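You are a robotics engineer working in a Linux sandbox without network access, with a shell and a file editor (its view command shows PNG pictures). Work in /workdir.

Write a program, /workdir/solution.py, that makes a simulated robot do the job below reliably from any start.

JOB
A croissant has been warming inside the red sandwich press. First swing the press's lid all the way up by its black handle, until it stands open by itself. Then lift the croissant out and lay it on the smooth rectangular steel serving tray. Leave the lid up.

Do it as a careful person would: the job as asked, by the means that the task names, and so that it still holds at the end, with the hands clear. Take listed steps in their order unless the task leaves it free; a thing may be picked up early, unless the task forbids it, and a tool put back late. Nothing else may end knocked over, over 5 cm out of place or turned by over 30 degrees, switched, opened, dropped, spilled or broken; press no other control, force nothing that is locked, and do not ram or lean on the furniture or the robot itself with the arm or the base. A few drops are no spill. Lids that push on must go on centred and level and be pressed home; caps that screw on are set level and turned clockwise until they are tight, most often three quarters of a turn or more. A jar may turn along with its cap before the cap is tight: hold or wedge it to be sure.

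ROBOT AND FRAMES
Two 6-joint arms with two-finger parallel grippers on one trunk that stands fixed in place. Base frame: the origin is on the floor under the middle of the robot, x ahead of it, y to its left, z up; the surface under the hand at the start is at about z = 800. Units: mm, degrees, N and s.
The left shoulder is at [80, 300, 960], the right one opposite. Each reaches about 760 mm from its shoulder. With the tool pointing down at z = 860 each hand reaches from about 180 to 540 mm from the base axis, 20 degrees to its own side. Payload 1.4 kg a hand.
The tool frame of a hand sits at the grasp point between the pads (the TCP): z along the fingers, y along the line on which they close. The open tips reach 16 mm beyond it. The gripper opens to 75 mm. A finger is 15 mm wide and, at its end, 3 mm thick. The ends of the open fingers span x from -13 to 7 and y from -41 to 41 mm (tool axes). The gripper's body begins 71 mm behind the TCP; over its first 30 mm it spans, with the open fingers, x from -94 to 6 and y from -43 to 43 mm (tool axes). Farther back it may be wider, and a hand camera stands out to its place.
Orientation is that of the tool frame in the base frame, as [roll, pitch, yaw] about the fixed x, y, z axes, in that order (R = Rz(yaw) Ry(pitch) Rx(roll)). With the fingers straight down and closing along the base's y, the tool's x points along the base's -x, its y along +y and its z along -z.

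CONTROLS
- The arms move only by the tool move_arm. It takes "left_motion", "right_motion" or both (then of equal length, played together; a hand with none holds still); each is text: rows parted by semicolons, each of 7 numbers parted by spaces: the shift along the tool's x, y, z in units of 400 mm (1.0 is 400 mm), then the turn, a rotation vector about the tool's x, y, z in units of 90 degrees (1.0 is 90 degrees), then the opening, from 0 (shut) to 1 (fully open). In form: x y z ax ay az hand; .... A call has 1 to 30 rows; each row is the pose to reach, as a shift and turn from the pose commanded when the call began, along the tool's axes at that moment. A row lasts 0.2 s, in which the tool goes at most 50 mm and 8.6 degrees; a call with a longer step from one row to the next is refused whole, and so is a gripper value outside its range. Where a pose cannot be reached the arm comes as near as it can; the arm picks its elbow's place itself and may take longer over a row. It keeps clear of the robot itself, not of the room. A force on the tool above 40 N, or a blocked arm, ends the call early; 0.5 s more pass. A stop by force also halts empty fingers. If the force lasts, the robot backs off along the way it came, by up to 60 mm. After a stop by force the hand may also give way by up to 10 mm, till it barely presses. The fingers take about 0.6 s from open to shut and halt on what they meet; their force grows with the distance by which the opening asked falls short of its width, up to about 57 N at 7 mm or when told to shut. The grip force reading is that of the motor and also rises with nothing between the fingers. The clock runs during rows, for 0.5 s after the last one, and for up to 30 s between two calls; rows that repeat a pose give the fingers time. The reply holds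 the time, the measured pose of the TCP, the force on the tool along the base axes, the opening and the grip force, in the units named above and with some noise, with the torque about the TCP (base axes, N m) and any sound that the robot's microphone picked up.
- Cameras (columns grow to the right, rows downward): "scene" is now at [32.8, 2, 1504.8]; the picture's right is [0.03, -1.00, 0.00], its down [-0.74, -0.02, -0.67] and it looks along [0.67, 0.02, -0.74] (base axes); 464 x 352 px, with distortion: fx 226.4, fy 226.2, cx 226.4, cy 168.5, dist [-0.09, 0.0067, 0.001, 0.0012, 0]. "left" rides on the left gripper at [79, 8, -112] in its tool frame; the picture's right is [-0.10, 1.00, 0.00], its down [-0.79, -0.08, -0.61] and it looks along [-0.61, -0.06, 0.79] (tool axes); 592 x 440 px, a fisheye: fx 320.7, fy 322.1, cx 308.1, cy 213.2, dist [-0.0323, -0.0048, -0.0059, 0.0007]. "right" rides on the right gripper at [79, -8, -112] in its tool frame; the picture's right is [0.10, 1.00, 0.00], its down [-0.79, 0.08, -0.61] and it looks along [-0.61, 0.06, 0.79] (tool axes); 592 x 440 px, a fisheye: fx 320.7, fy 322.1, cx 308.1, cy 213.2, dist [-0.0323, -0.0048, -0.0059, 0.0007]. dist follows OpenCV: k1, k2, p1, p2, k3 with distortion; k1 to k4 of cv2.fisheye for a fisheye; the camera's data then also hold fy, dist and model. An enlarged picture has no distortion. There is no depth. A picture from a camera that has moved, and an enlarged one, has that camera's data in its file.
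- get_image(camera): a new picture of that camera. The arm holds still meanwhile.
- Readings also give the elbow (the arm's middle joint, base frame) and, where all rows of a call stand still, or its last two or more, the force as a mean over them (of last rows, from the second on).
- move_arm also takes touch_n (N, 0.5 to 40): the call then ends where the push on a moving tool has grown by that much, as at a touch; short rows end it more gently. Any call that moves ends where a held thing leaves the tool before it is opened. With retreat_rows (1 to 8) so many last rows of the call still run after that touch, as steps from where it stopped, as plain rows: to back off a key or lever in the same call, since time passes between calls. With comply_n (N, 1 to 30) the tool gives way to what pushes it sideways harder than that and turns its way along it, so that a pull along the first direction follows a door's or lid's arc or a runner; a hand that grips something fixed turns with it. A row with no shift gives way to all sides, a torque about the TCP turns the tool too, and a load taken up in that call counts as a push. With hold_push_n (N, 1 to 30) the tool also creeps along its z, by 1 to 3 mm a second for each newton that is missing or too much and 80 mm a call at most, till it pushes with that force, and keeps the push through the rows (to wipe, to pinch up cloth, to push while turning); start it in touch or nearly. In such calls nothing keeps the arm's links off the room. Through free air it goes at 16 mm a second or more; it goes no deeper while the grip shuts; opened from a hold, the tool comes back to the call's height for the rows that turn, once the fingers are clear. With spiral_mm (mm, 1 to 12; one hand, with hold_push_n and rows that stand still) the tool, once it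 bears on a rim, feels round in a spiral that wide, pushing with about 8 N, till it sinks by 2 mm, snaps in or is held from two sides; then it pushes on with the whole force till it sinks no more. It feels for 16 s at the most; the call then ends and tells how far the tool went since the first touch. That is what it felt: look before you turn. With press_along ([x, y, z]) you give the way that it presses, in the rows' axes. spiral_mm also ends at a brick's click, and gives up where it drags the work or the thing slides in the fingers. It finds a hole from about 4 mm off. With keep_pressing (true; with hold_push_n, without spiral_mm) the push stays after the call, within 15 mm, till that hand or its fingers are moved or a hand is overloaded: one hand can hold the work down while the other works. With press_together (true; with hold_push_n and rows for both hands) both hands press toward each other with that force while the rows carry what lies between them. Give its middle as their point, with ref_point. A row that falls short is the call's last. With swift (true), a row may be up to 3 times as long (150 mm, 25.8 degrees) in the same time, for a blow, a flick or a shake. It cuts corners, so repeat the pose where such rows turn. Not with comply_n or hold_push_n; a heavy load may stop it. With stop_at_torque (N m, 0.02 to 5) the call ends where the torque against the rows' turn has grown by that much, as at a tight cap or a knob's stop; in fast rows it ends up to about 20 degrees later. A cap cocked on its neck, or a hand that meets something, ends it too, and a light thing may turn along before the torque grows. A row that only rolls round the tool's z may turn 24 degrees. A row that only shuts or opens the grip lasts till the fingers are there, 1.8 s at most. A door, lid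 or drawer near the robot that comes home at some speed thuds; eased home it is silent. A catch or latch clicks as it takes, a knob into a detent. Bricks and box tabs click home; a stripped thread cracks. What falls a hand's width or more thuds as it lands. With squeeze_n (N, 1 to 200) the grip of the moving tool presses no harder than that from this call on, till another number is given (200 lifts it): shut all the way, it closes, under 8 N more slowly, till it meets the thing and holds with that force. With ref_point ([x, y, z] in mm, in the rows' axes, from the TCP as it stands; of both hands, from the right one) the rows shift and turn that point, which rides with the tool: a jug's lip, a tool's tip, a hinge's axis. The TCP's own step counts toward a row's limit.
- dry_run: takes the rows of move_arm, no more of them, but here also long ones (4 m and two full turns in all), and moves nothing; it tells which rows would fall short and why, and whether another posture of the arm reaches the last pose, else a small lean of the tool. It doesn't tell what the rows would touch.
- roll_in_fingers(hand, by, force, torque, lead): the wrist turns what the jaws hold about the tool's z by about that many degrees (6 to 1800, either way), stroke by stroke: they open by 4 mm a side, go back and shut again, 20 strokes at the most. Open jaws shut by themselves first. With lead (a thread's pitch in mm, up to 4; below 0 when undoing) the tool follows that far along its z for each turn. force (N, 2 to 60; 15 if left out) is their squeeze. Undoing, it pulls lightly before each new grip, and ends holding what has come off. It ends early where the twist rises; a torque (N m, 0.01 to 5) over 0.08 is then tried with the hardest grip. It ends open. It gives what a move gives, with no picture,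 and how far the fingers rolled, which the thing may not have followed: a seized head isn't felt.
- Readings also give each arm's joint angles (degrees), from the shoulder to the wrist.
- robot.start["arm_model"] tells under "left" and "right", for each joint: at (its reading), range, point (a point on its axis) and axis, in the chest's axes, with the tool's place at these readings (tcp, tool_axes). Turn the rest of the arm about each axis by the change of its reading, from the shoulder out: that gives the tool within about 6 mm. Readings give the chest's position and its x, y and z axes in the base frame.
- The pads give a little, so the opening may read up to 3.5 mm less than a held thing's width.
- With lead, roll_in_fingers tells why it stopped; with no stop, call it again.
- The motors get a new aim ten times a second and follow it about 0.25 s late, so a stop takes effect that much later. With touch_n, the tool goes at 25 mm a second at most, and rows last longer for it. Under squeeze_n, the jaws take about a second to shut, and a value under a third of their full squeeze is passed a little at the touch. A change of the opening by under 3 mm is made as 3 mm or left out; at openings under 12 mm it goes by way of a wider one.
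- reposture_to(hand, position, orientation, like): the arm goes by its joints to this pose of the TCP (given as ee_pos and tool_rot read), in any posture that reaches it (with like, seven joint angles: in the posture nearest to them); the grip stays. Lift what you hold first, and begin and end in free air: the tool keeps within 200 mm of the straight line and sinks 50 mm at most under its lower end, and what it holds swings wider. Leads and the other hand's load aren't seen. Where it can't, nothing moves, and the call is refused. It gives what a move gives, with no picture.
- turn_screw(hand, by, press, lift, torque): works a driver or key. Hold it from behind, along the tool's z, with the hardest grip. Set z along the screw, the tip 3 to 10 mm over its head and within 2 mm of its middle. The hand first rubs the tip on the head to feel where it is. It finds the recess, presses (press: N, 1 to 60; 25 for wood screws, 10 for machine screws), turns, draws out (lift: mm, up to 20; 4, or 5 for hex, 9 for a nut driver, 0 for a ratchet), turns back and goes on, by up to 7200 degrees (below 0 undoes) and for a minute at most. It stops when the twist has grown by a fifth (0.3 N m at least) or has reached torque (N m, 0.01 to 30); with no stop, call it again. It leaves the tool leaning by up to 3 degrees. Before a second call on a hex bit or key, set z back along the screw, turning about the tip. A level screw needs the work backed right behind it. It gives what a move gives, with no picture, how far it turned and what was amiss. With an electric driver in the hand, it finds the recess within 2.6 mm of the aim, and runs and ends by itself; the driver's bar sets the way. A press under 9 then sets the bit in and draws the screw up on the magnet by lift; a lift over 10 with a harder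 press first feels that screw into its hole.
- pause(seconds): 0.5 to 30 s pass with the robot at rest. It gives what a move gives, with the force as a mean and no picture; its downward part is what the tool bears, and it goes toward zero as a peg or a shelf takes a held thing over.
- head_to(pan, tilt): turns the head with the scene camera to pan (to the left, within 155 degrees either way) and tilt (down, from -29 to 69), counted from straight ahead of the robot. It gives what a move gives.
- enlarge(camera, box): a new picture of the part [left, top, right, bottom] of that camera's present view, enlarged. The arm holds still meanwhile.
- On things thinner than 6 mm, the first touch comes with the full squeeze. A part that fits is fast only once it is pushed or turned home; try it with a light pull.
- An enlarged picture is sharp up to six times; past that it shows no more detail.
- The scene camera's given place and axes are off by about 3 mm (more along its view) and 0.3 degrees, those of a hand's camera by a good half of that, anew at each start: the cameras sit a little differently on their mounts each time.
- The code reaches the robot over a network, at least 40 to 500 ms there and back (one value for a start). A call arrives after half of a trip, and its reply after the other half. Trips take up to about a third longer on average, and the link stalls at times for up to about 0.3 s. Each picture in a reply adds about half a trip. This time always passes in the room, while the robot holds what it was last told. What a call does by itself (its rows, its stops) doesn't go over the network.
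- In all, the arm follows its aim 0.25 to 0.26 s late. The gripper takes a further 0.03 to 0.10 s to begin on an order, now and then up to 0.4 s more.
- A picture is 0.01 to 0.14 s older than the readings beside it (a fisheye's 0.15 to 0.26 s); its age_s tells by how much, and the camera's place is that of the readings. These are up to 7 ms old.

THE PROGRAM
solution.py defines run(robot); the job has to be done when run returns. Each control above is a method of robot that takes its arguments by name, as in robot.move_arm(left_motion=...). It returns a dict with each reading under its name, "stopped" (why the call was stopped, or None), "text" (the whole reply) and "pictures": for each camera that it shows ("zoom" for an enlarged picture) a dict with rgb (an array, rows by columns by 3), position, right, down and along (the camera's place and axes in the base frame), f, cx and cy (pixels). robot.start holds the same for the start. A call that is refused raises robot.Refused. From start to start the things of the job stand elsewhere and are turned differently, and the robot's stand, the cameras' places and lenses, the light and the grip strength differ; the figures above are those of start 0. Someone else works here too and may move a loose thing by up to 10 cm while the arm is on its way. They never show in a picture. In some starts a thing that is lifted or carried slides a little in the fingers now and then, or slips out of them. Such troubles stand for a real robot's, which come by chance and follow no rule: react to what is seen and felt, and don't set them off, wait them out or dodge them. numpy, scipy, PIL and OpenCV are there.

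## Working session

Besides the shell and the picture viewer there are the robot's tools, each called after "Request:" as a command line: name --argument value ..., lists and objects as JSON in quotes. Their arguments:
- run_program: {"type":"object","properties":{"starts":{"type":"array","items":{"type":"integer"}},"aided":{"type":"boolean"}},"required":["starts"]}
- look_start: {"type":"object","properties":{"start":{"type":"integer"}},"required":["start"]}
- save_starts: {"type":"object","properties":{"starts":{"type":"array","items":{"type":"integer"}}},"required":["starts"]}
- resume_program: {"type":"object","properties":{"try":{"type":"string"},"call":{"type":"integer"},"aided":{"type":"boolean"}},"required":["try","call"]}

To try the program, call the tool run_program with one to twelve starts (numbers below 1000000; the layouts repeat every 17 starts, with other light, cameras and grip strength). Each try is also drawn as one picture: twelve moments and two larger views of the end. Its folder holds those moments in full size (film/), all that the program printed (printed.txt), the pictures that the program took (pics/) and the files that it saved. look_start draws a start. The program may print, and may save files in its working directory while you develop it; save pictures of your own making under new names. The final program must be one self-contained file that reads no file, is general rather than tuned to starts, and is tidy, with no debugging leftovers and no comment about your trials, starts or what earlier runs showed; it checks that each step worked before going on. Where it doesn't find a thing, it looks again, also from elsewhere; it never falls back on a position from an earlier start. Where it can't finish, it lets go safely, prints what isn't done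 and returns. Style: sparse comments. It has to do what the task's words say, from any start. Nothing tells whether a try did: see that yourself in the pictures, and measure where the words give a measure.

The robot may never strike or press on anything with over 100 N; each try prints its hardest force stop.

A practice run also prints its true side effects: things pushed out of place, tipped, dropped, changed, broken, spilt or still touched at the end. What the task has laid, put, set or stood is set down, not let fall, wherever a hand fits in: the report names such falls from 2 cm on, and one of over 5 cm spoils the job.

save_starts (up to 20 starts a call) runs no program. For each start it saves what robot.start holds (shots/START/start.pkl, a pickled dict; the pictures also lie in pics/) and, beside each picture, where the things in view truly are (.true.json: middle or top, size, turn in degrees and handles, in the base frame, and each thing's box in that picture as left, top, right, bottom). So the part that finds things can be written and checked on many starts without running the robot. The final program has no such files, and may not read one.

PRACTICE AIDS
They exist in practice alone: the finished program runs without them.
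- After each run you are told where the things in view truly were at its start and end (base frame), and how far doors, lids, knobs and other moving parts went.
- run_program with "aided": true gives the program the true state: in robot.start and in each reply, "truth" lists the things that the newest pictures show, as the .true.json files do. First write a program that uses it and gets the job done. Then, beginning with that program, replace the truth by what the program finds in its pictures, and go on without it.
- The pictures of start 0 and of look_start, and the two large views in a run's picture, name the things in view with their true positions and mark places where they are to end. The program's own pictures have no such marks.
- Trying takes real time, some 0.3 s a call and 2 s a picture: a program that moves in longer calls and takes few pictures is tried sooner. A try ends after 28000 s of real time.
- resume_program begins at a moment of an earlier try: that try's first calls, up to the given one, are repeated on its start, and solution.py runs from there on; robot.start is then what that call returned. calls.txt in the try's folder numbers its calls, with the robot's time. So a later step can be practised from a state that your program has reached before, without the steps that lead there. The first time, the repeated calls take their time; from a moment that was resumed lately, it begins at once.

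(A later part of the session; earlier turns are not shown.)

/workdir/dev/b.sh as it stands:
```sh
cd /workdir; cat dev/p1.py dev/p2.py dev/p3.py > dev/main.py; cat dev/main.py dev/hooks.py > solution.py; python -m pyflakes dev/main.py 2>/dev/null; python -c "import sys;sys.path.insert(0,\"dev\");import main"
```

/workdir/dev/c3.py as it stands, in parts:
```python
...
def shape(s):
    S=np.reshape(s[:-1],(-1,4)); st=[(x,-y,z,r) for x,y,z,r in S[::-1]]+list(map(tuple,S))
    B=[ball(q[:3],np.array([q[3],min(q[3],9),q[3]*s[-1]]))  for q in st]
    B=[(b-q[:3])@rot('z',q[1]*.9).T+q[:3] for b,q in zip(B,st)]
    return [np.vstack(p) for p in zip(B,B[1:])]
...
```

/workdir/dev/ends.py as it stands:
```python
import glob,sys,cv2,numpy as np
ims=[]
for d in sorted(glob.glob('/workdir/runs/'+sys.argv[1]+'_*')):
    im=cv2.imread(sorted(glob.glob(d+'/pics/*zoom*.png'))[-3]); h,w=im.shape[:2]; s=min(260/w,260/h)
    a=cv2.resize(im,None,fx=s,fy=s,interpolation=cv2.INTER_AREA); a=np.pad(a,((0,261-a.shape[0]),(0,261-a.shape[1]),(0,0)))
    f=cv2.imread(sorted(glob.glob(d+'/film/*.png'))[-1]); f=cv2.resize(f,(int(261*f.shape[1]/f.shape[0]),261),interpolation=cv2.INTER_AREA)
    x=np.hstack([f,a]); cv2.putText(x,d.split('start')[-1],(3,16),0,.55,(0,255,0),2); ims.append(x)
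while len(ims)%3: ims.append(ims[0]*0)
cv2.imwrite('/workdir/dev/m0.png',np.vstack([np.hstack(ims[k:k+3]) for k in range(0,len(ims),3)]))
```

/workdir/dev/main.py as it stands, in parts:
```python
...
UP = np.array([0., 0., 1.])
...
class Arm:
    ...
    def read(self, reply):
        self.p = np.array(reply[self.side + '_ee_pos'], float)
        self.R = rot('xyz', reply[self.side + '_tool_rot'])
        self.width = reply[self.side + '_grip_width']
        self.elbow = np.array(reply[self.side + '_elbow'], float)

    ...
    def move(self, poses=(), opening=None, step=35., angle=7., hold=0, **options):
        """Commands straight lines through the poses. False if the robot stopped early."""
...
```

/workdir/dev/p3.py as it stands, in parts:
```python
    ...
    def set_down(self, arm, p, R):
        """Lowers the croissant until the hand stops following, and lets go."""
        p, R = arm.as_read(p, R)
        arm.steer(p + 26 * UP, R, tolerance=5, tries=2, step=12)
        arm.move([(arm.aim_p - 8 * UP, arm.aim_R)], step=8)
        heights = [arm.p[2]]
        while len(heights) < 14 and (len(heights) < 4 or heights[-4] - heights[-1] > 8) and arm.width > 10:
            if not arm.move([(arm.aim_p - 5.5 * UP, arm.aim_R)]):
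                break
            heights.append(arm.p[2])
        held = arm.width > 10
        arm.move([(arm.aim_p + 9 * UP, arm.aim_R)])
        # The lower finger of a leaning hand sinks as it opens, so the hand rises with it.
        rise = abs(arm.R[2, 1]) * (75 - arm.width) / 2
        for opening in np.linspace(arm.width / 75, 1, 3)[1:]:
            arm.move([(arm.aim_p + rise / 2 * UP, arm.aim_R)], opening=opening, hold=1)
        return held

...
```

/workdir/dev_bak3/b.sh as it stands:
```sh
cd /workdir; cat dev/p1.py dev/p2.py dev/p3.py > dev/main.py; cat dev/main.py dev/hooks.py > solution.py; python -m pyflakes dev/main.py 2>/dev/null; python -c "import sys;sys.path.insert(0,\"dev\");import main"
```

Request:
run_program --starts '[2006,2007,2008,2009,2010,2011,2012,2013,2014,2015,2016,2017]' --aided false

```text
start 2006: the program ran to its end; ended at 106 s after 75 calls; force stops 0; side effects: none; picture: runs/024_start2006/film.png
truly, at the start (base frame, mm): sandwich press plate middle [545.0, 140.0, 903.0], turned to 4.3 degrees (shut 0.0, open 100.0); serving tray middle [503.0, -198.0, 807.0], turned -142.0 degrees; ham and cheese sandwich middle [340.0, 380.0, 815.0]; syrup bottle middle [470.0, -420.0, 920.0], turned -180.0 degrees; sandwich press switch middle [429.0, 30.0, 828.0], turned to -7.0 degrees (shut -7.0, open 7.0); sandwich press middle [566.0, 140.0, 834.0], turned -90.0 degrees; cream key middle [565.0, 515.0, 1085.0], slid to -0.0 (shut 0.0, open 4.0); power switch of the cream whipper middle [559.0, 645.0, 1000.0], turned to 90.0 degrees (shut 0.0, open 90.0); highball middle [742.0, -320.0, 1145.0], turned -105.0 degrees
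truly, at the end (base frame, mm): sandwich press plate middle [729.0, 140.0, 1006.0], turned to 100.0 degrees (shut 0.0, open 100.0); wholemeal croissant middle [486.0, -152.0, 820.0]; serving tray middle [503.0, -198.0, 807.0], turned -142.0 degrees; ham and cheese sandwich middle [340.0, 380.0, 815.0]; syrup bottle middle [470.0, -420.0, 920.0], turned -180.0 degrees; cream key middle [565.0, 515.0, 1085.0], slid to -0.0 (shut 0.0, open 4.0); sandwich press switch middle [429.0, 30.0, 828.0], turned to -7.0 degrees (shut -7.0, open 7.0); power switch of the cream whipper middle [559.0, 645.0, 1000.0], turned to 90.0 degrees (shut 0.0, open 90.0); sandwich press middle [566.0, 140.0, 834.0], turned -90.0 degrees
truly, parts that move: sandwich press plate turns from 0 (shut) to 100 (open) degrees: 4.3 at the start, 4.1 to 100 on the way, 100 at the end; sandwich press switch turns from -7 (shut) to 7 (open) degrees: -7 at the start, -7 to -7 on the way, -7 at the end; cream key slides from 0 (shut) to 4 (open) mm: -0 at the start, -0 to -0 on the way, -0 at the end; power switch of the cream whipper turns from 0 (shut) to 90 (open) degrees: 90 at the start, 90 to 90 on the way, 90 at the end; cream well lid turns from 0 (shut) to 88 (open) degrees: -0 at the start, -0 to -0 on the way, -0 at the end
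Done: the lid stands open and the croissant lies on the tray.

start 2007: the program ran to its end; ended at 140 s after 79 calls; force stops 0; side effects: none; picture: runs/024_start2007/film.png
truly, at the start (base frame, mm): sandwich press plate middle [545.0, 190.0, 903.0], turned to 4.3 degrees (shut 0.0, open 100.0); wholemeal croissant middle [517.0, 190.0, 869.0]; serving tray middle [448.0, -176.0, 807.0], turned 175.0 degrees; ham and cheese sandwich middle [340.0, 430.0, 815.0]; syrup bottle middle [470.0, -370.0, 920.0], turned -180.0 degrees; sandwich press switch middle [429.0, 80.0, 828.0], turned to -7.0 degrees (shut -7.0, open 7.0); sandwich press middle [566.0, 190.0, 834.0], turned -90.0 degrees; cream key middle [565.0, 565.0, 1085.0], slid to -0.0 (shut 0.0, open 4.0)
truly, at the end (base frame, mm): sandwich press plate middle [729.0, 190.0, 1006.0], turned to 100.0 degrees (shut 0.0, open 100.0); wholemeal croissant middle [457.0, -158.0, 820.0]; serving tray middle [447.0, -176.0, 807.0], turned 175.0 degrees; ham and cheese sandwich middle [340.0, 430.0, 815.0]; syrup bottle middle [470.0, -370.0, 920.0], turned -180.0 degrees; sandwich press switch middle [429.0, 80.0, 828.0], turned to -7.0 degrees (shut -7.0, open 7.0); sandwich press middle [566.0, 190.0, 834.0], turned -90.0 degrees; cream key middle [565.0, 565.0, 1085.0], slid to -0.0 (shut 0.0, open 4.0)
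truly, parts that move: sandwich press plate turns from 0 (shut) to 100 (open) degrees: 4.3 at the start, 4.3 to 100 on the way, 100 at the end; sandwich press switch turns from -7 (shut) to 7 (open) degrees: -7 at the start, -7 to -7 on the way, -7 at the end; cream key slides from 0 (shut) to 4 (open) mm: -0 at the start, -0 to -0 on the way, -0 at the end; cream well lid turns from 0 (shut) to 88 (open) degrees: -0 at the start, -0 to -0 on the way, -0 at the end
Done: the lid stands open and the croissant lies on the tray.

start 2008: the program ran to its end; ended at 108 s after 84 calls; force stops 0; side effects: none; picture: runs/024_start2008/film.png
truly, at the start (base frame, mm): sandwich press plate middle [595.0, 190.0, 903.0], turned to 4.3 degrees (shut 0.0, open 100.0); wholemeal croissant middle [567.0, 190.0, 869.0]; serving tray middle [455.0, -155.0, 807.0], turned 116.0 degrees; ham and cheese sandwich middle [390.0, 430.0, 815.0]; syrup bottle middle [520.0, -370.0, 920.0], turned -180.0 degrees; sandwich press switch middle [479.0, 80.0, 828.0], turned to -7.0 degrees (shut -7.0, open 7.0); sandwich press middle [616.0, 190.0, 834.0], turned -90.0 degrees
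truly, at the end (base frame, mm): sandwich press plate middle [780.0, 190.0, 1006.0], turned to 100.0 degrees (shut 0.0, open 100.0); wholemeal croissant middle [447.0, -167.0, 820.0]; serving tray middle [452.0, -154.0, 807.0], turned 116.0 degrees; ham and cheese sandwich middle [390.0, 430.0, 815.0]; syrup bottle middle [520.0, -370.0, 920.0], turned -180.0 degrees; sandwich press switch middle [479.0, 80.0, 828.0], turned to -7.0 degrees (shut -7.0, open 7.0); sandwich press middle [616.0, 190.0, 834.0], turned -90.0 degrees
truly, parts that move: sandwich press plate turns from 0 (shut) to 100 (open) degrees: 4.3 at the start, 4.3 to 100 on the way, 100 at the end; sandwich press switch turns from -7 (shut) to 7 (open) degrees: -7 at the start, -7 to -7 on the way, -7 at the end; cream key slides from 0 (shut) to 4 (open) mm: -0 at the start, -0 to -0 on the way, -0 at the end; cream well lid turns from 0 (shut) to 88 (open) degrees: -0 at the start, -0 to -0 on the way, -0 at the end
Done: the lid stands open and the croissant lies on the tray.

start 2009: the program ran to its end; ended at 105 s after 83 calls; force stops 0; side effects: none; picture: runs/024_start2009/film.png
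truly, at the start (base frame, mm): sandwich press plate middle [595.0, 190.0, 903.0], turned to 4.3 degrees (shut 0.0, open 100.0); wholemeal croissant middle [567.0, 190.0, 869.0]; serving tray middle [497.0, -148.0, 807.0], turned -169.0 degrees; ham and cheese sandwich middle [390.0, 430.0, 815.0]; syrup bottle middle [520.0, -370.0, 920.0], turned -180.0 degrees; sandwich press switch middle [479.0, 80.0, 828.0], turned to -7.0 degrees (shut -7.0, open 7.0); sandwich press middle [616.0, 190.0, 834.0], turned -90.0 degrees
truly, at the end (base frame, mm): sandwich press plate middle [779.0, 190.0, 1006.0], turned to 100.0 degrees (shut 0.0, open 100.0); wholemeal croissant middle [499.0, -127.0, 820.0]; serving tray middle [497.0, -148.0, 807.0], turned -169.0 degrees; ham and cheese sandwich middle [390.0, 430.0, 815.0]; syrup bottle middle [520.0, -370.0, 920.0], turned -180.0 degrees; sandwich press switch middle [479.0, 80.0, 828.0], turned to -7.0 degrees (shut -7.0, open 7.0); sandwich press middle [616.0, 190.0, 834.0], turned -90.0 degrees
truly, parts that move: sandwich press plate turns from 0 (shut) to 100 (open) degrees: 4.3 at the start, 4.3 to 100 on the way, 100 at the end; sandwich press switch turns from -7 (shut) to 7 (open) degrees: -7 at the start, -7 to -7 on the way, -7 at the end; cream key slides from 0 (shut) to 4 (open) mm: -0 at the start, -0 to -0 on the way, -0 at the end; cream well lid turns from 0 (shut) to 88 (open) degrees: -0 at the start, -0 to -0 on the way, -0 at the end
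Done: the lid stands open and the croissant lies on the tray.

start 2010: the program ran to its end; ended at 97 s after 78 calls; force stops 0; side effects: none; picture: runs/024_start2010/film.png
truly, at the start (base frame, mm): sandwich press plate middle [595.0, 190.0, 903.0], turned to 4.3 degrees (shut 0.0, open 100.0); wholemeal croissant middle [567.0, 190.0, 869.0]; serving tray middle [539.0, -157.0, 807.0], turned -81.0 degrees; ham and cheese sandwich middle [390.0, 430.0, 815.0]; syrup bottle middle [520.0, -370.0, 920.0], turned -180.0 degrees; sandwich press switch middle [479.0, 80.0, 828.0], turned to -7.0 degrees (shut -7.0, open 7.0); sandwich press middle [616.0, 190.0, 834.0], turned -90.0 degrees
truly, at the end (base frame, mm): sandwich press plate middle [780.0, 190.0, 1006.0], turned to 100.0 degrees (shut 0.0, open 100.0); wholemeal croissant middle [499.0, -177.0, 820.0]; serving tray middle [529.0, -141.0, 807.0], turned -79.0 degrees; ham and cheese sandwich middle [390.0, 430.0, 815.0]; syrup bottle middle [520.0, -370.0, 920.0], turned -180.0 degrees; sandwich press switch middle [479.0, 80.0, 828.0], turned to -7.0 degrees (shut -7.0, open 7.0); sandwich press middle [616.0, 190.0, 834.0], turned -90.0 degrees; cream key middle [615.0, 565.0, 1085.0], slid to -0.0 (shut 0.0, open 4.0)
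truly, parts that move: sandwich press plate turns from 0 (shut) to 100 (open) degrees: 4.3 at the start, 4.3 to 100 on the way, 100 at the end; sandwich press switch turns from -7 (shut) to 7 (open) degrees: -7 at the start, -7 to -7 on the way, -7 at the end; cream key slides from 0 (shut) to 4 (open) mm: -0 at the start, -0 to -0 on the way, -0 at the end; cream well lid turns from 0 (shut) to 88 (open) degrees: -0 at the start, -0 to -0 on the way, -0 at the end
Done: the lid stands open and the croissant lies on the tray.

start 2011: the program ran to its end; ended at 102 s after 78 calls; force stops 0; side effects: none; picture: runs/024_start2011/film.png
truly, at the start (base frame, mm): sandwich press plate middle [545.0, 90.0, 903.0], turned to 4.3 degrees (shut 0.0, open 100.0); serving tray middle [442.0, -222.0, 807.0], turned -99.0 degrees; ham and cheese sandwich middle [340.0, 330.0, 815.0]; syrup bottle middle [470.0, -470.0, 920.0], turned -180.0 degrees; sandwich press switch middle [429.0, -20.0, 828.0], turned to -7.0 degrees (shut -7.0, open 7.0); sandwich press middle [566.0, 90.0, 834.0], turned -90.0 degrees; cream key middle [565.0, 465.0, 1085.0], slid to -0.0 (shut 0.0, open 4.0); power switch of the cream whipper middle [559.0, 595.0, 1000.0], turned to 90.0 degrees (shut 0.0, open 90.0); highball middle [742.0, -370.0, 1145.0], turned -105.0 degrees
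truly, at the end (base frame, mm): sandwich press plate middle [729.0, 90.0, 1006.0], turned to 100.0 degrees (shut 0.0, open 100.0); wholemeal croissant middle [396.0, -221.0, 819.0]; serving tray middle [440.0, -221.0, 807.0], turned -99.0 degrees; ham and cheese sandwich middle [340.0, 330.0, 815.0]; syrup bottle middle [470.0, -470.0, 920.0], turned -180.0 degrees; cream key middle [565.0, 465.0, 1085.0], slid to -0.0 (shut 0.0, open 4.0); power switch of the cream whipper middle [559.0, 595.0, 1000.0], turned to 90.0 degrees (shut 0.0, open 90.0)
truly, parts that move: sandwich press plate turns from 0 (shut) to 100 (open) degrees: 4.3 at the start, 3.8 to 100 on the way, 100 at the end; sandwich press switch turns from -7 (shut) to 7 (open) degrees: -7 at the start, -7 to -7 on the way, -7 at the end; cream key slides from 0 (shut) to 4 (open) mm: -0 at the start, -0 to -0 on the way, -0 at the end; power switch of the cream whipper turns from 0 (shut) to 90 (open) degrees: 90 at the start, 90 to 90 on the way, 90 at the end; cream well lid turns from 0 (shut) to 88 (open) degrees: -0 at the start, -0 to -0 on the way, -0 at the end
Done: the lid stands open and the croissant lies on the tray.

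start 2012: the program ran to its end; ended at 105 s after 77 calls; force stops 0; side effects: none; picture: runs/024_start2012/film.png
truly, at the start (base frame, mm): sandwich press plate middle [545.0, 190.0, 903.0], turned to 4.3 degrees (shut 0.0, open 100.0); wholemeal croissant middle [517.0, 190.0, 869.0]; serving tray middle [507.0, -168.0, 807.0], turned 94.0 degrees; ham and cheese sandwich middle [340.0, 430.0, 815.0]; syrup bottle middle [470.0, -370.0, 920.0], turned -180.0 degrees; sandwich press switch middle [429.0, 80.0, 828.0], turned to -7.0 degrees (shut -7.0, open 7.0); sandwich press middle [566.0, 190.0, 834.0], turned -90.0 degrees; cream key middle [565.0, 565.0, 1085.0], slid to -0.0 (shut 0.0, open 4.0)
truly, at the end (base frame, mm): sandwich press plate middle [729.0, 190.0, 1006.0], turned to 100.0 degrees (shut 0.0, open 100.0); wholemeal croissant middle [485.0, -173.0, 820.0]; serving tray middle [507.0, -166.0, 807.0], turned 93.0 degrees; ham and cheese sandwich middle [340.0, 430.0, 815.0]; syrup bottle middle [470.0, -370.0, 920.0], turned -180.0 degrees; sandwich press switch middle [429.0, 80.0, 828.0], turned to -7.0 degrees (shut -7.0, open 7.0); cream key middle [565.0, 565.0, 1085.0], slid to -0.0 (shut 0.0, open 4.0); sandwich press middle [566.0, 190.0, 834.0], turned -90.0 degrees
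truly, parts that move: sandwich press plate turns from 0 (shut) to 100 (open) degrees: 4.3 at the start, 4.3 to 100 on the way, 100 at the end; sandwich press switch turns from -7 (shut) to 7 (open) degrees: -7 at the start, -7 to -7 on the way, -7 at the end; cream key slides from 0 (shut) to 4 (open) mm: -0 at the start, -0 to -0 on the way, -0 at the end; cream well lid turns from 0 (shut) to 88 (open) degrees: -0 at the start, -0 to -0 on the way, -0 at the end
Done: the lid stands open and the croissant lies on the tray.

start 2013: the program ran to its end; ended at 109 s after 80 calls; force stops 0; side effects: none; picture: runs/024_start2013/film.png
truly, at the start (base frame, mm): sandwich press plate middle [595.0, 140.0, 903.0], turned to 4.3 degrees (shut 0.0, open 100.0); wholemeal croissant middle [567.0, 140.0, 869.0]; serving tray middle [405.0, -181.0, 807.0], turned 1.0 degrees; ham and cheese sandwich middle [390.0, 380.0, 815.0]; syrup bottle middle [520.0, -420.0, 920.0], turned -180.0 degrees; sandwich press switch middle [479.0, 30.0, 828.0], turned to -7.0 degrees (shut -7.0, open 7.0); sandwich press middle [616.0, 140.0, 834.0], turned -90.0 degrees; cream key middle [615.0, 515.0, 1085.0], slid to -0.0 (shut 0.0, open 4.0)
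truly, at the end (base frame, mm): sandwich press plate middle [779.0, 140.0, 1006.0], turned to 100.0 degrees (shut 0.0, open 100.0); wholemeal croissant middle [417.0, -154.0, 820.0]; serving tray middle [404.0, -180.0, 807.0], turned 1.0 degrees; ham and cheese sandwich middle [390.0, 380.0, 815.0]; syrup bottle middle [520.0, -420.0, 920.0], turned -180.0 degrees; cream key middle [615.0, 515.0, 1085.0], slid to -0.0 (shut 0.0, open 4.0); sandwich press switch middle [479.0, 30.0, 828.0], turned to -7.0 degrees (shut -7.0, open 7.0)
truly, parts that move: sandwich press plate turns from 0 (shut) to 100 (open) degrees: 4.3 at the start, 4.3 to 100 on the way, 100 at the end; sandwich press switch turns from -7 (shut) to 7 (open) degrees: -7 at the start, -7 to -7 on the way, -7 at the end; cream key slides from 0 (shut) to 4 (open) mm: -0 at the start, -0 to -0 on the way, -0 at the end; cream well lid turns from 0 (shut) to 88 (open) degrees: -0 at the start, -0 to -0 on the way, -0 at the end
Done: the lid stands open and the croissant lies on the tray.

start 2014: the program ran to its end; ended at 111 s after 76 calls; force stops 0; side effects: none; picture: runs/024_start2014/film.png
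truly, at the start (base frame, mm): sandwich press plate middle [545.0, 190.0, 903.0], turned to 4.3 degrees (shut 0.0, open 100.0); wholemeal croissant middle [517.0, 190.0, 869.0]; serving tray middle [557.0, -123.0, 807.0], turned 177.0 degrees; ham and cheese sandwich middle [340.0, 430.0, 815.0]; syrup bottle middle [470.0, -370.0, 920.0], turned -180.0 degrees; sandwich press switch middle [429.0, 80.0, 828.0], turned to -7.0 degrees (shut -7.0, open 7.0); sandwich press middle [566.0, 190.0, 834.0], turned -90.0 degrees; cream key middle [565.0, 565.0, 1085.0], slid to -0.0 (shut 0.0, open 4.0)
truly, at the end (base frame, mm): sandwich press plate middle [729.0, 190.0, 1006.0], turned to 100.0 degrees (shut 0.0, open 100.0); wholemeal croissant middle [561.0, -72.0, 820.0]; serving tray middle [557.0, -123.0, 807.0], turned 177.0 degrees; ham and cheese sandwich middle [340.0, 430.0, 815.0]; syrup bottle middle [470.0, -370.0, 920.0], turned -180.0 degrees; sandwich press switch middle [429.0, 80.0, 828.0], turned to -7.0 degrees (shut -7.0, open 7.0); cream key middle [565.0, 565.0, 1085.0], slid to -0.0 (shut 0.0, open 4.0); sandwich press middle [566.0, 190.0, 834.0], turned -90.0 degrees
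truly, parts that move: sandwich press plate turns from 0 (shut) to 100 (open) degrees: 4.3 at the start, 4.2 to 100 on the way, 100 at the end; sandwich press switch turns from -7 (shut) to 7 (open) degrees: -7 at the start, -7 to -7 on the way, -7 at the end; cream key slides from 0 (shut) to 4 (open) mm: -0 at the start, -0 to -0 on the way, -0 at the end; cream well lid turns from 0 (shut) to 88 (open) degrees: -0 at the start, -0 to -0 on the way, -0 at the end
Done: the lid stands open and the croissant lies on the tray.

start 2015: the program ran to its end; ended at 100 s after 78 calls; force stops 0; side effects: none; picture: runs/024_start2015/film.png
truly, at the start (base frame, mm): sandwich press plate middle [545.0, 190.0, 903.0], turned to 4.3 degrees (shut 0.0, open 100.0); wholemeal croissant middle [517.0, 190.0, 869.0]; serving tray middle [403.0, -143.0, 807.0], turned -167.0 degrees; ham and cheese sandwich middle [340.0, 430.0, 815.0]; syrup bottle middle [470.0, -370.0, 920.0], turned -180.0 degrees; sandwich press switch middle [429.0, 80.0, 828.0], turned to -7.0 degrees (shut -7.0, open 7.0); sandwich press middle [566.0, 190.0, 834.0], turned -90.0 degrees; cream key middle [565.0, 565.0, 1085.0], slid to -0.0 (shut 0.0, open 4.0)
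truly, at the end (base frame, mm): sandwich press plate middle [729.0, 190.0, 1006.0], turned to 100.0 degrees (shut 0.0, open 100.0); wholemeal croissant middle [410.0, -117.0, 819.0]; serving tray middle [401.0, -142.0, 807.0], turned -167.0 degrees; ham and cheese sandwich middle [340.0, 430.0, 815.0]; syrup bottle middle [470.0, -370.0, 920.0], turned -180.0 degrees; sandwich press switch middle [429.0, 80.0, 828.0], turned to -7.0 degrees (shut -7.0, open 7.0); sandwich press middle [566.0, 190.0, 834.0], turned -90.0 degrees; cream key middle [565.0, 565.0, 1085.0], slid to -0.0 (shut 0.0, open 4.0)
truly, parts that move: sandwich press plate turns from 0 (shut) to 100 (open) degrees: 4.3 at the start, 3.7 to 100 on the way, 100 at the end; sandwich press switch turns from -7 (shut) to 7 (open) degrees: -7 at the start, -7 to -7 on the way, -7 at the end; cream key slides from 0 (shut) to 4 (open) mm: -0 at the start, -0 to -0 on the way, -0 at the end; cream well lid turns from 0 (shut) to 88 (open) degrees: -0 at the start, -0 to -0 on the way, -0 at the end
Done: the lid stands open and the croissant lies on the tray.

start 2016: the program ran to its end; ended at 113 s after 76 calls; force stops 0; side effects: none; picture: runs/024_start2016/film.png
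truly, at the start (base frame, mm): sandwich press plate middle [545.0, 190.0, 903.0], turned to 4.2 degrees (shut 0.0, open 100.0); wholemeal croissant middle [517.0, 190.0, 869.0]; serving tray middle [539.0, -169.0, 807.0], turned -68.0 degrees; ham and cheese sandwich middle [340.0, 430.0, 815.0]; syrup bottle middle [470.0, -370.0, 920.0], turned -180.0 degrees; sandwich press switch middle [429.0, 80.0, 828.0], turned to -7.0 degrees (shut -7.0, open 7.0); sandwich press middle [566.0, 190.0, 834.0], turned -90.0 degrees; cream key middle [565.0, 565.0, 1085.0], slid to -0.0 (shut 0.0, open 4.0)
truly, at the end (base frame, mm): sandwich press plate middle [729.0, 190.0, 1006.0], turned to 100.0 degrees (shut 0.0, open 100.0); wholemeal croissant middle [531.0, -164.0, 819.0]; serving tray middle [541.0, -170.0, 807.0], turned -68.0 degrees; ham and cheese sandwich middle [340.0, 430.0, 815.0]; syrup bottle middle [470.0, -370.0, 920.0], turned -180.0 degrees; sandwich press switch middle [429.0, 80.0, 828.0], turned to -7.0 degrees (shut -7.0, open 7.0); sandwich press middle [566.0, 190.0, 834.0], turned -90.0 degrees; cream key middle [565.0, 565.0, 1085.0], slid to -0.0 (shut 0.0, open 4.0)
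truly, parts that move: sandwich press plate turns from 0 (shut) to 100 (open) degrees: 4.2 at the start, 3.7 to 100 on the way, 100 at the end; sandwich press switch turns from -7 (shut) to 7 (open) degrees: -7 at the start, -7 to -7 on the way, -7 at the end; cream key slides from 0 (shut) to 4 (open) mm: -0 at the start, -0 to -0 on the way, -0 at the end; cream well lid turns from 0 (shut) to 88 (open) degrees: -0 at the start, -0 to -0 on the way, -0 at the end
Done: the lid stands open and the croissant lies on the tray.

start 2017: the program ran to its end; ended at 122 s after 86 calls; force stops 0; side effects: none; picture: runs/024_start2017/film.png
truly, at the start (base frame, mm): sandwich press plate middle [595.0, 140.0, 903.0], turned to 4.3 degrees (shut 0.0, open 100.0); wholemeal croissant middle [567.0, 140.0, 869.0]; serving tray middle [517.0, -160.0, 807.0], turned -78.0 degrees; ham and cheese sandwich middle [390.0, 380.0, 815.0]; syrup bottle middle [520.0, -420.0, 920.0], turned -180.0 degrees; sandwich press switch middle [479.0, 30.0, 828.0], turned to -7.0 degrees (shut -7.0, open 7.0); sandwich press middle [616.0, 140.0, 834.0], turned -90.0 degrees; cream key middle [615.0, 515.0, 1085.0], slid to -0.0 (shut 0.0, open 4.0)
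truly, at the end (base frame, mm): sandwich press plate middle [780.0, 139.0, 1006.0], turned to 100.0 degrees (shut 0.0, open 100.0); wholemeal croissant middle [494.0, -168.0, 819.0]; serving tray middle [516.0, -160.0, 807.0], turned -78.0 degrees; ham and cheese sandwich middle [390.0, 380.0, 815.0]; syrup bottle middle [520.0, -420.0, 920.0], turned -180.0 degrees; cream key middle [615.0, 515.0, 1085.0], slid to -0.0 (shut 0.0, open 4.0); sandwich press switch middle [479.0, 32.0, 828.0], turned to -7.0 degrees (shut -7.0, open 7.0)
truly, parts that move: sandwich press plate turns from 0 (shut) to 100 (open) degrees: 4.3 at the start, 4 to 100 on the way, 100 at the end; sandwich press switch turns from -7 (shut) to 7 (open) degrees: -7 at the start, -7 to -7 on the way, -7 at the end; cream key slides from 0 (shut) to 4 (open) mm: -0 at the start, -0 to -0 on the way, -0 at the end; cream well lid turns from 0 (shut) to 88 (open) degrees: -0 at the start, -0 to -0 on the way, -0 at the end
Done: the lid stands open and the croissant lies on the tray.
```

```bash
cd /workdir && python dev/ends.py 024 && cat runs/024_start2010/calls.txt | cut -c1-150 | tail -45; ls runs/024_start2010/film
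```

```text
34 43.8 s move_arm
35 45.4 s move_arm
36 51.7 s move_arm
37 51.8 s enlarge
38 51.9 s enlarge
39 52.0 s enlarge
40 52.1 s enlarge
41 52.6 s enlarge
42 53.1 s enlarge
43 58.9 s move_arm
44 58.9 s get_image
45 60.4 s move_arm
46 60.4 s get_image
47 61.5 s move_arm
48 61.5 s get_image
49 62.5 s move_arm
50 63.5 s move_arm
51 68.8 s move_arm
52 69.9 s move_arm
53 71.2 s move_arm
54 71.2 s get_image
55 71.3 s enlarge
56 76.2 s move_arm
57 76.3 s get_image
58 76.4 s enlarge
59 77.8 s move_arm
60 78.5 s move_arm
61 79.2 s move_arm
62 80.0 s move_arm
63 80.8 s move_arm
64 82.1 s move_arm
65 82.8 s move_arm
66 83.6 s move_arm
67 84.3 s move_arm
68 85.3 s move_arm
69 86.2 s move_arm
70 87.2 s move_arm
71 88.3 s move_arm
72 94.9 s move_arm
73 96.0 s move_arm
74 96.1 s enlarge
75 96.3 s enlarge
76 96.4 s enlarge
77 96.5 s enlarge
78 97.0 s enlarge
00_0s.png
01_5s.png
02_12s.png
03_18s.png
04_30s.png
05_35s.png
06_52s.png
07_59s.png
08_76s.png
09_82s.png
10_95s.png
11_97s.png
```

View /workdir/runs/024_start2010/film.png

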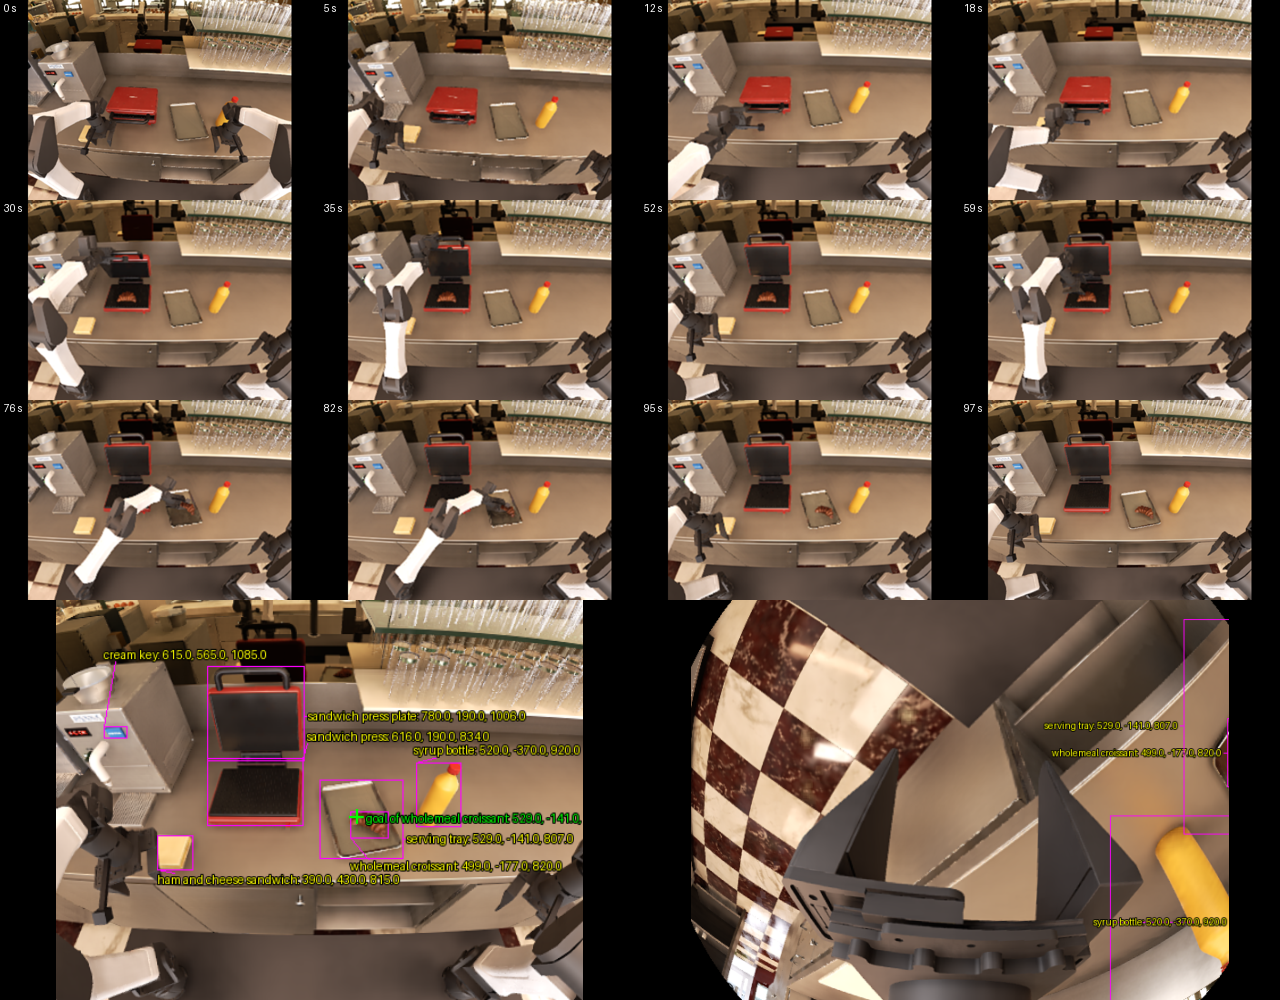

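```bash
cd /workdir && sh dev/b.sh && python - <<'EOF'
import cv2,numpy as np,glob
ims=[cv2.imread(f) for f in sorted(glob.glob('/workdir/runs/024_start2010/film/*.png'))[7:11]]
print(ims[0].shape)
h,w=ims[0].shape[:2]
ims=[cv2.resize(i[int(.36*h):int(.72*h),int(.42*w):int(.75*w)],None,fx=3,fy=3,interpolation=cv2.INTER_CUBIC) for i in ims]
cv2.imwrite('/workdir/dev/m1.png',np.vstack([np.hstack(ims[:2]),np.hstack(ims[2:])]))
EOF
```

```text
(400, 640, 3)
```

Request:
run_program --starts '[2010]' --aided true

```text
start 2010: the program ran to its end; ended at 97 s after 79 calls; force stops 0; side effects: none; picture: runs/025_start2010/film.png
truly, at the start (base frame, mm): sandwich press plate middle [595.0, 190.0, 903.0], turned to 4.3 degrees (shut 0.0, open 100.0); wholemeal croissant middle [567.0, 190.0, 869.0]; serving tray middle [539.0, -157.0, 807.0], turned -81.0 degrees; ham and cheese sandwich middle [390.0, 430.0, 815.0]; syrup bottle middle [520.0, -370.0, 920.0], turned -180.0 degrees; sandwich press switch middle [479.0, 80.0, 828.0], turned to -7.0 degrees (shut -7.0, open 7.0); sandwich press middle [616.0, 190.0, 834.0], turned -90.0 degrees
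truly, at the end (base frame, mm): sandwich press plate middle [780.0, 190.0, 1006.0], turned to 100.0 degrees (shut 0.0, open 100.0); wholemeal croissant middle [500.0, -180.0, 820.0]; serving tray middle [533.0, -149.0, 807.0], turned -80.0 degrees; ham and cheese sandwich middle [390.0, 430.0, 815.0]; syrup bottle middle [520.0, -370.0, 920.0], turned -180.0 degrees; sandwich press switch middle [479.0, 80.0, 828.0], turned to -7.0 degrees (shut -7.0, open 7.0); sandwich press middle [616.0, 190.0, 834.0], turned -90.0 degrees
truly, parts that move: sandwich press plate turns from 0 (shut) to 100 (open) degrees: 4.3 at the start, 4.3 to 100 on the way, 100 at the end; sandwich press switch turns from -7 (shut) to 7 (open) degrees: -7 at the start, -7 to -7 on the way, -7 at the end; cream key slides from 0 (shut) to 4 (open) mm: -0 at the start, -0 to -0 on the way, -0 at the end; cream well lid turns from 0 (shut) to 88 (open) degrees: -0 at the start, -0 to -0 on the way, -0 at the end
Done: the lid stands open and the croissant lies on the tray.
```

View /workdir/dev/m1.png

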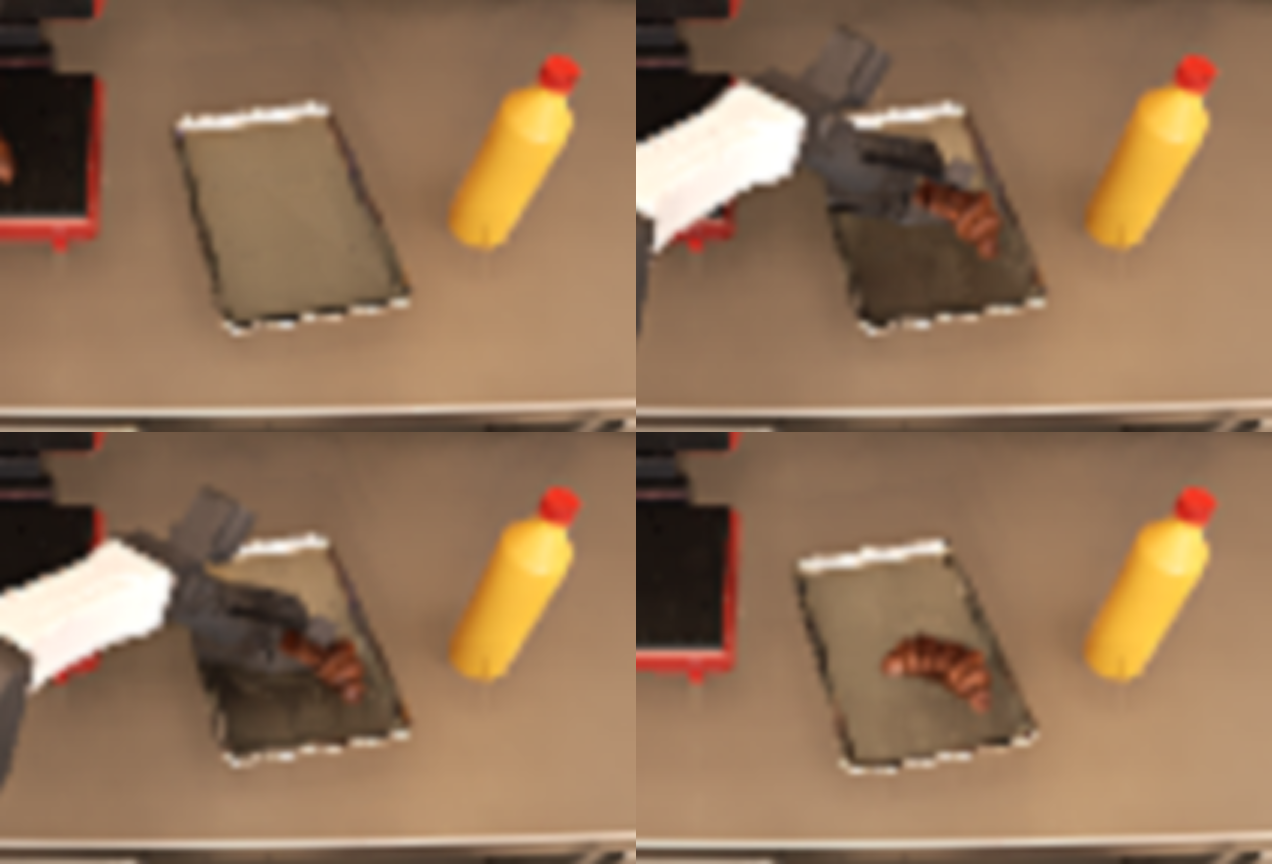

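```bash
cd /workdir && cp dev/final_v2.py solution.py && md5sum solution.py dev/main.py && grep -n "" runs/025_start2010/log.txt | sed -n '/match_croissant/,$p' | grep -v "plan_pick" | cut -c1-230 | tail -62
```

```text
19e749d0998261a19d41dd8a219de9d1  solution.py
19e749d0998261a19d41dd8a219de9d1  dev/main.py
47:    match_croissant [575.5 187.  873.   -0.8] 0.85
48:  pic 11 search.spot_croissant
49:    match_croissant [575.2 186.9 873.   -0.9] 0.95
50:  pic 12 <genexpr>.tray_near
51:    match_tray [ 545.6 -166.1] 100.0 0.65
52:  pic 13 <genexpr>.tray_near
53:    match_tray [ 542.5 -158.8] 98.0 0.47
54:  pic 14 serve.move_croissant
55:    bottles [ 527.5 -372.9]
57:    plan_lay left 694 [ 504.7 -178.1  835. ] [ 31.2 -45.3 -83.5] [-48.4 -83.2  27.1]
59:    plan_lay left 611 [ 532.2 -162.1  836.7] [ 30.3 -48.7 -81.9] [87.8 47.6  4.2]
62:    plan_lay right 333 [ 483.  -196.5  844.3] [ 70.6  38.5 -59.4] [-15.4  90.3  40.1]
64:l pick.travel t59 p [561.9 187.6 959. ] lead [ 0.5 -1.3 -5.1] [-0.2  0.5 -0.1] F [-12.   1.  -4.] w 75.0 sl 16  
65:  pic 15 pick.sight
66:    match_hand [7.  0.8 0.4] [ 0.  -0.1  0.9] 0.94
68:l pick.steer t60 p [562.9 201.5 926.9] lead [ 0.5  2.6 -6. ] [-0.4  0.9 -0.2] F [-7. -0.  0.] w 75.0 sl 18  
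69:  pic 16 pick.sight
70:    match_hand [ 5.1 -1.1 -0.2] [-0.  -0.1  0.9] 0.95
71:l pick.steer t62 p [566.1 201.  909.9] lead [ 0.8  1.2 -4.7] [-0.4  0.6 -0.1] F [-11.  -1.  -2.] w 75.0 sl 19  
72:  pic 17 pick.sight
73:    match_hand [ 5.3 -1.1  0.4] [-0.  -0.2  0.6] 0.94
74:l pick.steer t63 p [569.1 197.6 897.3] lead [-0.7 -2.  -7.9] [-0.3  0.9  0.3] F [1. 1. 2.] w 75.0 sl 24  
75:l pick.steer t64 p [567.6 195.1 888.8] lead [-0.3 -2.1 -5. ] [-0.3  0.7  0.1] F [-11.   1.  -0.] w 75.0 sl 25  
76:l pick.steer t64 p [569.7 191.1 883.8] lead [-1.  -2.  -7.4] [-0.3  0.5 -0.2] F [-1.  1.  0.] w 75.0 sl 26  
77:l move_croissant.pick t69 p [569.9 190.9 881.4] lead [-1.2 -1.8 -5. ] [-0.2  0.6 -0.1] F [-0.  1.  0.] w 40.0 sl 26  
78:l pick.steer t71 p [568.1 190.4 903.7] lead [ 1.2 -0.4  1.2] [-0.1 -0.4 -0. ] F [-5.  1. -2.] w 30.0 sl 19  
79:  pic 18 g.holds_croissant ('croissant', [567.0, 189.0, 895.0], '')
80:    holds_croissant left True
81:  pic 19 recheck_tray.tray_near ('croissant', [567.0, 189.0, 895.0], '')
82:    match_tray [ 534.5 -160.5] 100.0 0.8
83:    plan_lay left 694 [ 506.9 -178.1  834.1] [ 18.1 -57.6 -79.7] [-51.4 -74.6  42.3]
84:l carry.travel t76 p [ 503.  -172.9  866.6] lead [-1.4 -4.1 -0.9] [-0.4 -0.2  0.1] F [-12.   8.  -1.] w 29.8 sl 10  
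85:  pic 20 g.holds_croissant ('croissant', [502.0, -177.0, 856.0], '')
86:    holds_croissant left True
87:  pic 21 recheck_tray.tray_near
88:    match_tray [ 544.2 -156.2] 98.0 0.61
89:l set_down.steer t77 p [ 501.5 -177.8  863.1] lead [-1.3 -3.3 -4.3] [-0.3  0.2  0.2] F [ 3. -2.  0.] w 29.8 sl 12  
90:l lay.set_down t78 p [ 501.2 -177.6  854. ] lead [-1.  -3.5 -3.2] [-0.5 -0.1  0.3] F [-0.  2.  1.] w 29.8 sl 13  
91:l lay.set_down t79 p [ 501.5 -178.9  850.7] lead [-1.3 -2.2 -5.4] [-0.3  0.2  0.3] F [ 5. -4.  0.] w 29.8 sl 14  
92:l lay.set_down t79 p [ 501.3 -178.9  843.8] lead [-1.1 -2.2 -4. ] [-0.4  0.   0.3] F [-10.   9.   2.] w 29.8 sl 14  
93:l lay.set_down t80 p [ 502.2 -179.5  841.6] lead [-2.  -1.6 -7.3] [-0.2  0.3  0.2] F [-0. -0.  1.] w 29.8 sl 15  
94:l lay.set_down t81 p [ 501.2 -180.2  835.6] lead [-1.  -0.9 -6.8] [-0.1  0.3  0.3] F [ 8. -6.  0.] w 29.8 sl 15  
95:l lay.set_down t82 p [ 501.6 -181.4  832.8] lead [-1.4  0.3 -9.5] [0.1 0.6 0.3] F [-6.  5.  2.] w 29.8 sl 16  
96:l lay.set_down t82 p [ 502.8 -182.2  831.5] lead [ -2.6   1.1 -13.7] [0.4 0.9 0.3] F [-2.  2.  3.] w 29.8 sl 16  
97:l lay.set_down t83 p [ 504.1 -183.   830. ] lead [ -3.9   1.9 -17.7] [0.7 1.2 0.3] F [-2.  2.  4.] w 29.8 sl 17  
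98:l lay.set_down t84 p [ 503.6 -182.6  829.9] lead [-3.4  1.5 -8.6] [0.6 1.1 0.3] F [-7.  5.  2.] w 29.8 sl 16  
99:l lay.set_down t85 p [ 505.9 -184.9  835.1] lead [-5.7  3.8 -8.7] [1.5 2.  0.4] F [ 2. -1.  0.] w 52.6 sl 16  
100:l lay.set_down t86 p [ 506.7 -186.7  840.5] lead [-6.5  5.6 -9. ] [1.8 2.2 0.2] F [ 3. -2.  2.] w 74.4 sl 15  
101:l serve.move_croissant t87 p [ 506.7 -186.7  840.5] lead [-6.5  5.6 -9. ] [1.8 2.2 0.2] F [ 3. -2.  0.] w 74.4 sl 15  
102:l move_croissant.withdraw t88 p [ 490.  -148.1  870.4] lead [-2.   3.5  7.2] [-0.1  0.3 -0.3] F [ 9. -7. -1.] w 74.6 sl 28  
103:l withdraw.travel t96 p [226.4 376.6 957.9] lead [3.6 3.4 2.1] [ 0.5 -0.1 -0.2] F [-1. -2. -1.] w 74.6 sl 40  
104:  pic 22 see_press.track_press ('croissant', [500.0, -180.0, 820.0], '') ('ving tray', [533.0, -149.0, 807.0], -80.0)
105:    match_press [737.1 187.   -0.3 101.5] 0.78
106:  pic 23 search.spot_croissant
107:    match_croissant [ 504.5 -184.3  821.   -28.8] 0.71
108:  pic 24 search.spot_croissant
109:    match_croissant [ 496.2 -182.9  821.   -30.4] 0.86
110:  pic 25 <genexpr>.tray_near
111:    match_tray [ 527.8 -151.5] 100.0 0.68
112:  pic 26 <genexpr>.tray_near
113:    match_tray [ 526.6 -144.5] 100.0 0.47
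```

```bash
cd /workdir && python - <<'EOF'
p=open('dev/p3.py').read()
old='''            arm.move([(arm.aim_p + rise / 2 * UP, arm.aim_R)], opening=opening, hold=1)
'''
new=old+'''        # A fingertip that still bears on the tray would drag it along as the hand backs out.
        arm.move([(arm.aim_p + 18 * UP, arm.aim_R)], step=9)
'''
assert p.count(old)==1
open('dev/p3.py','w').write(p.replace(old,new))
EOF
sh dev/b.sh; diff dev/main.py dev/final_v2.py
```

```text
855,856d854
<         # A fingertip that still bears on the tray would drag it along as the hand backs out.
<         arm.move([(arm.aim_p + 18 * UP, arm.aim_R)], step=9)
```

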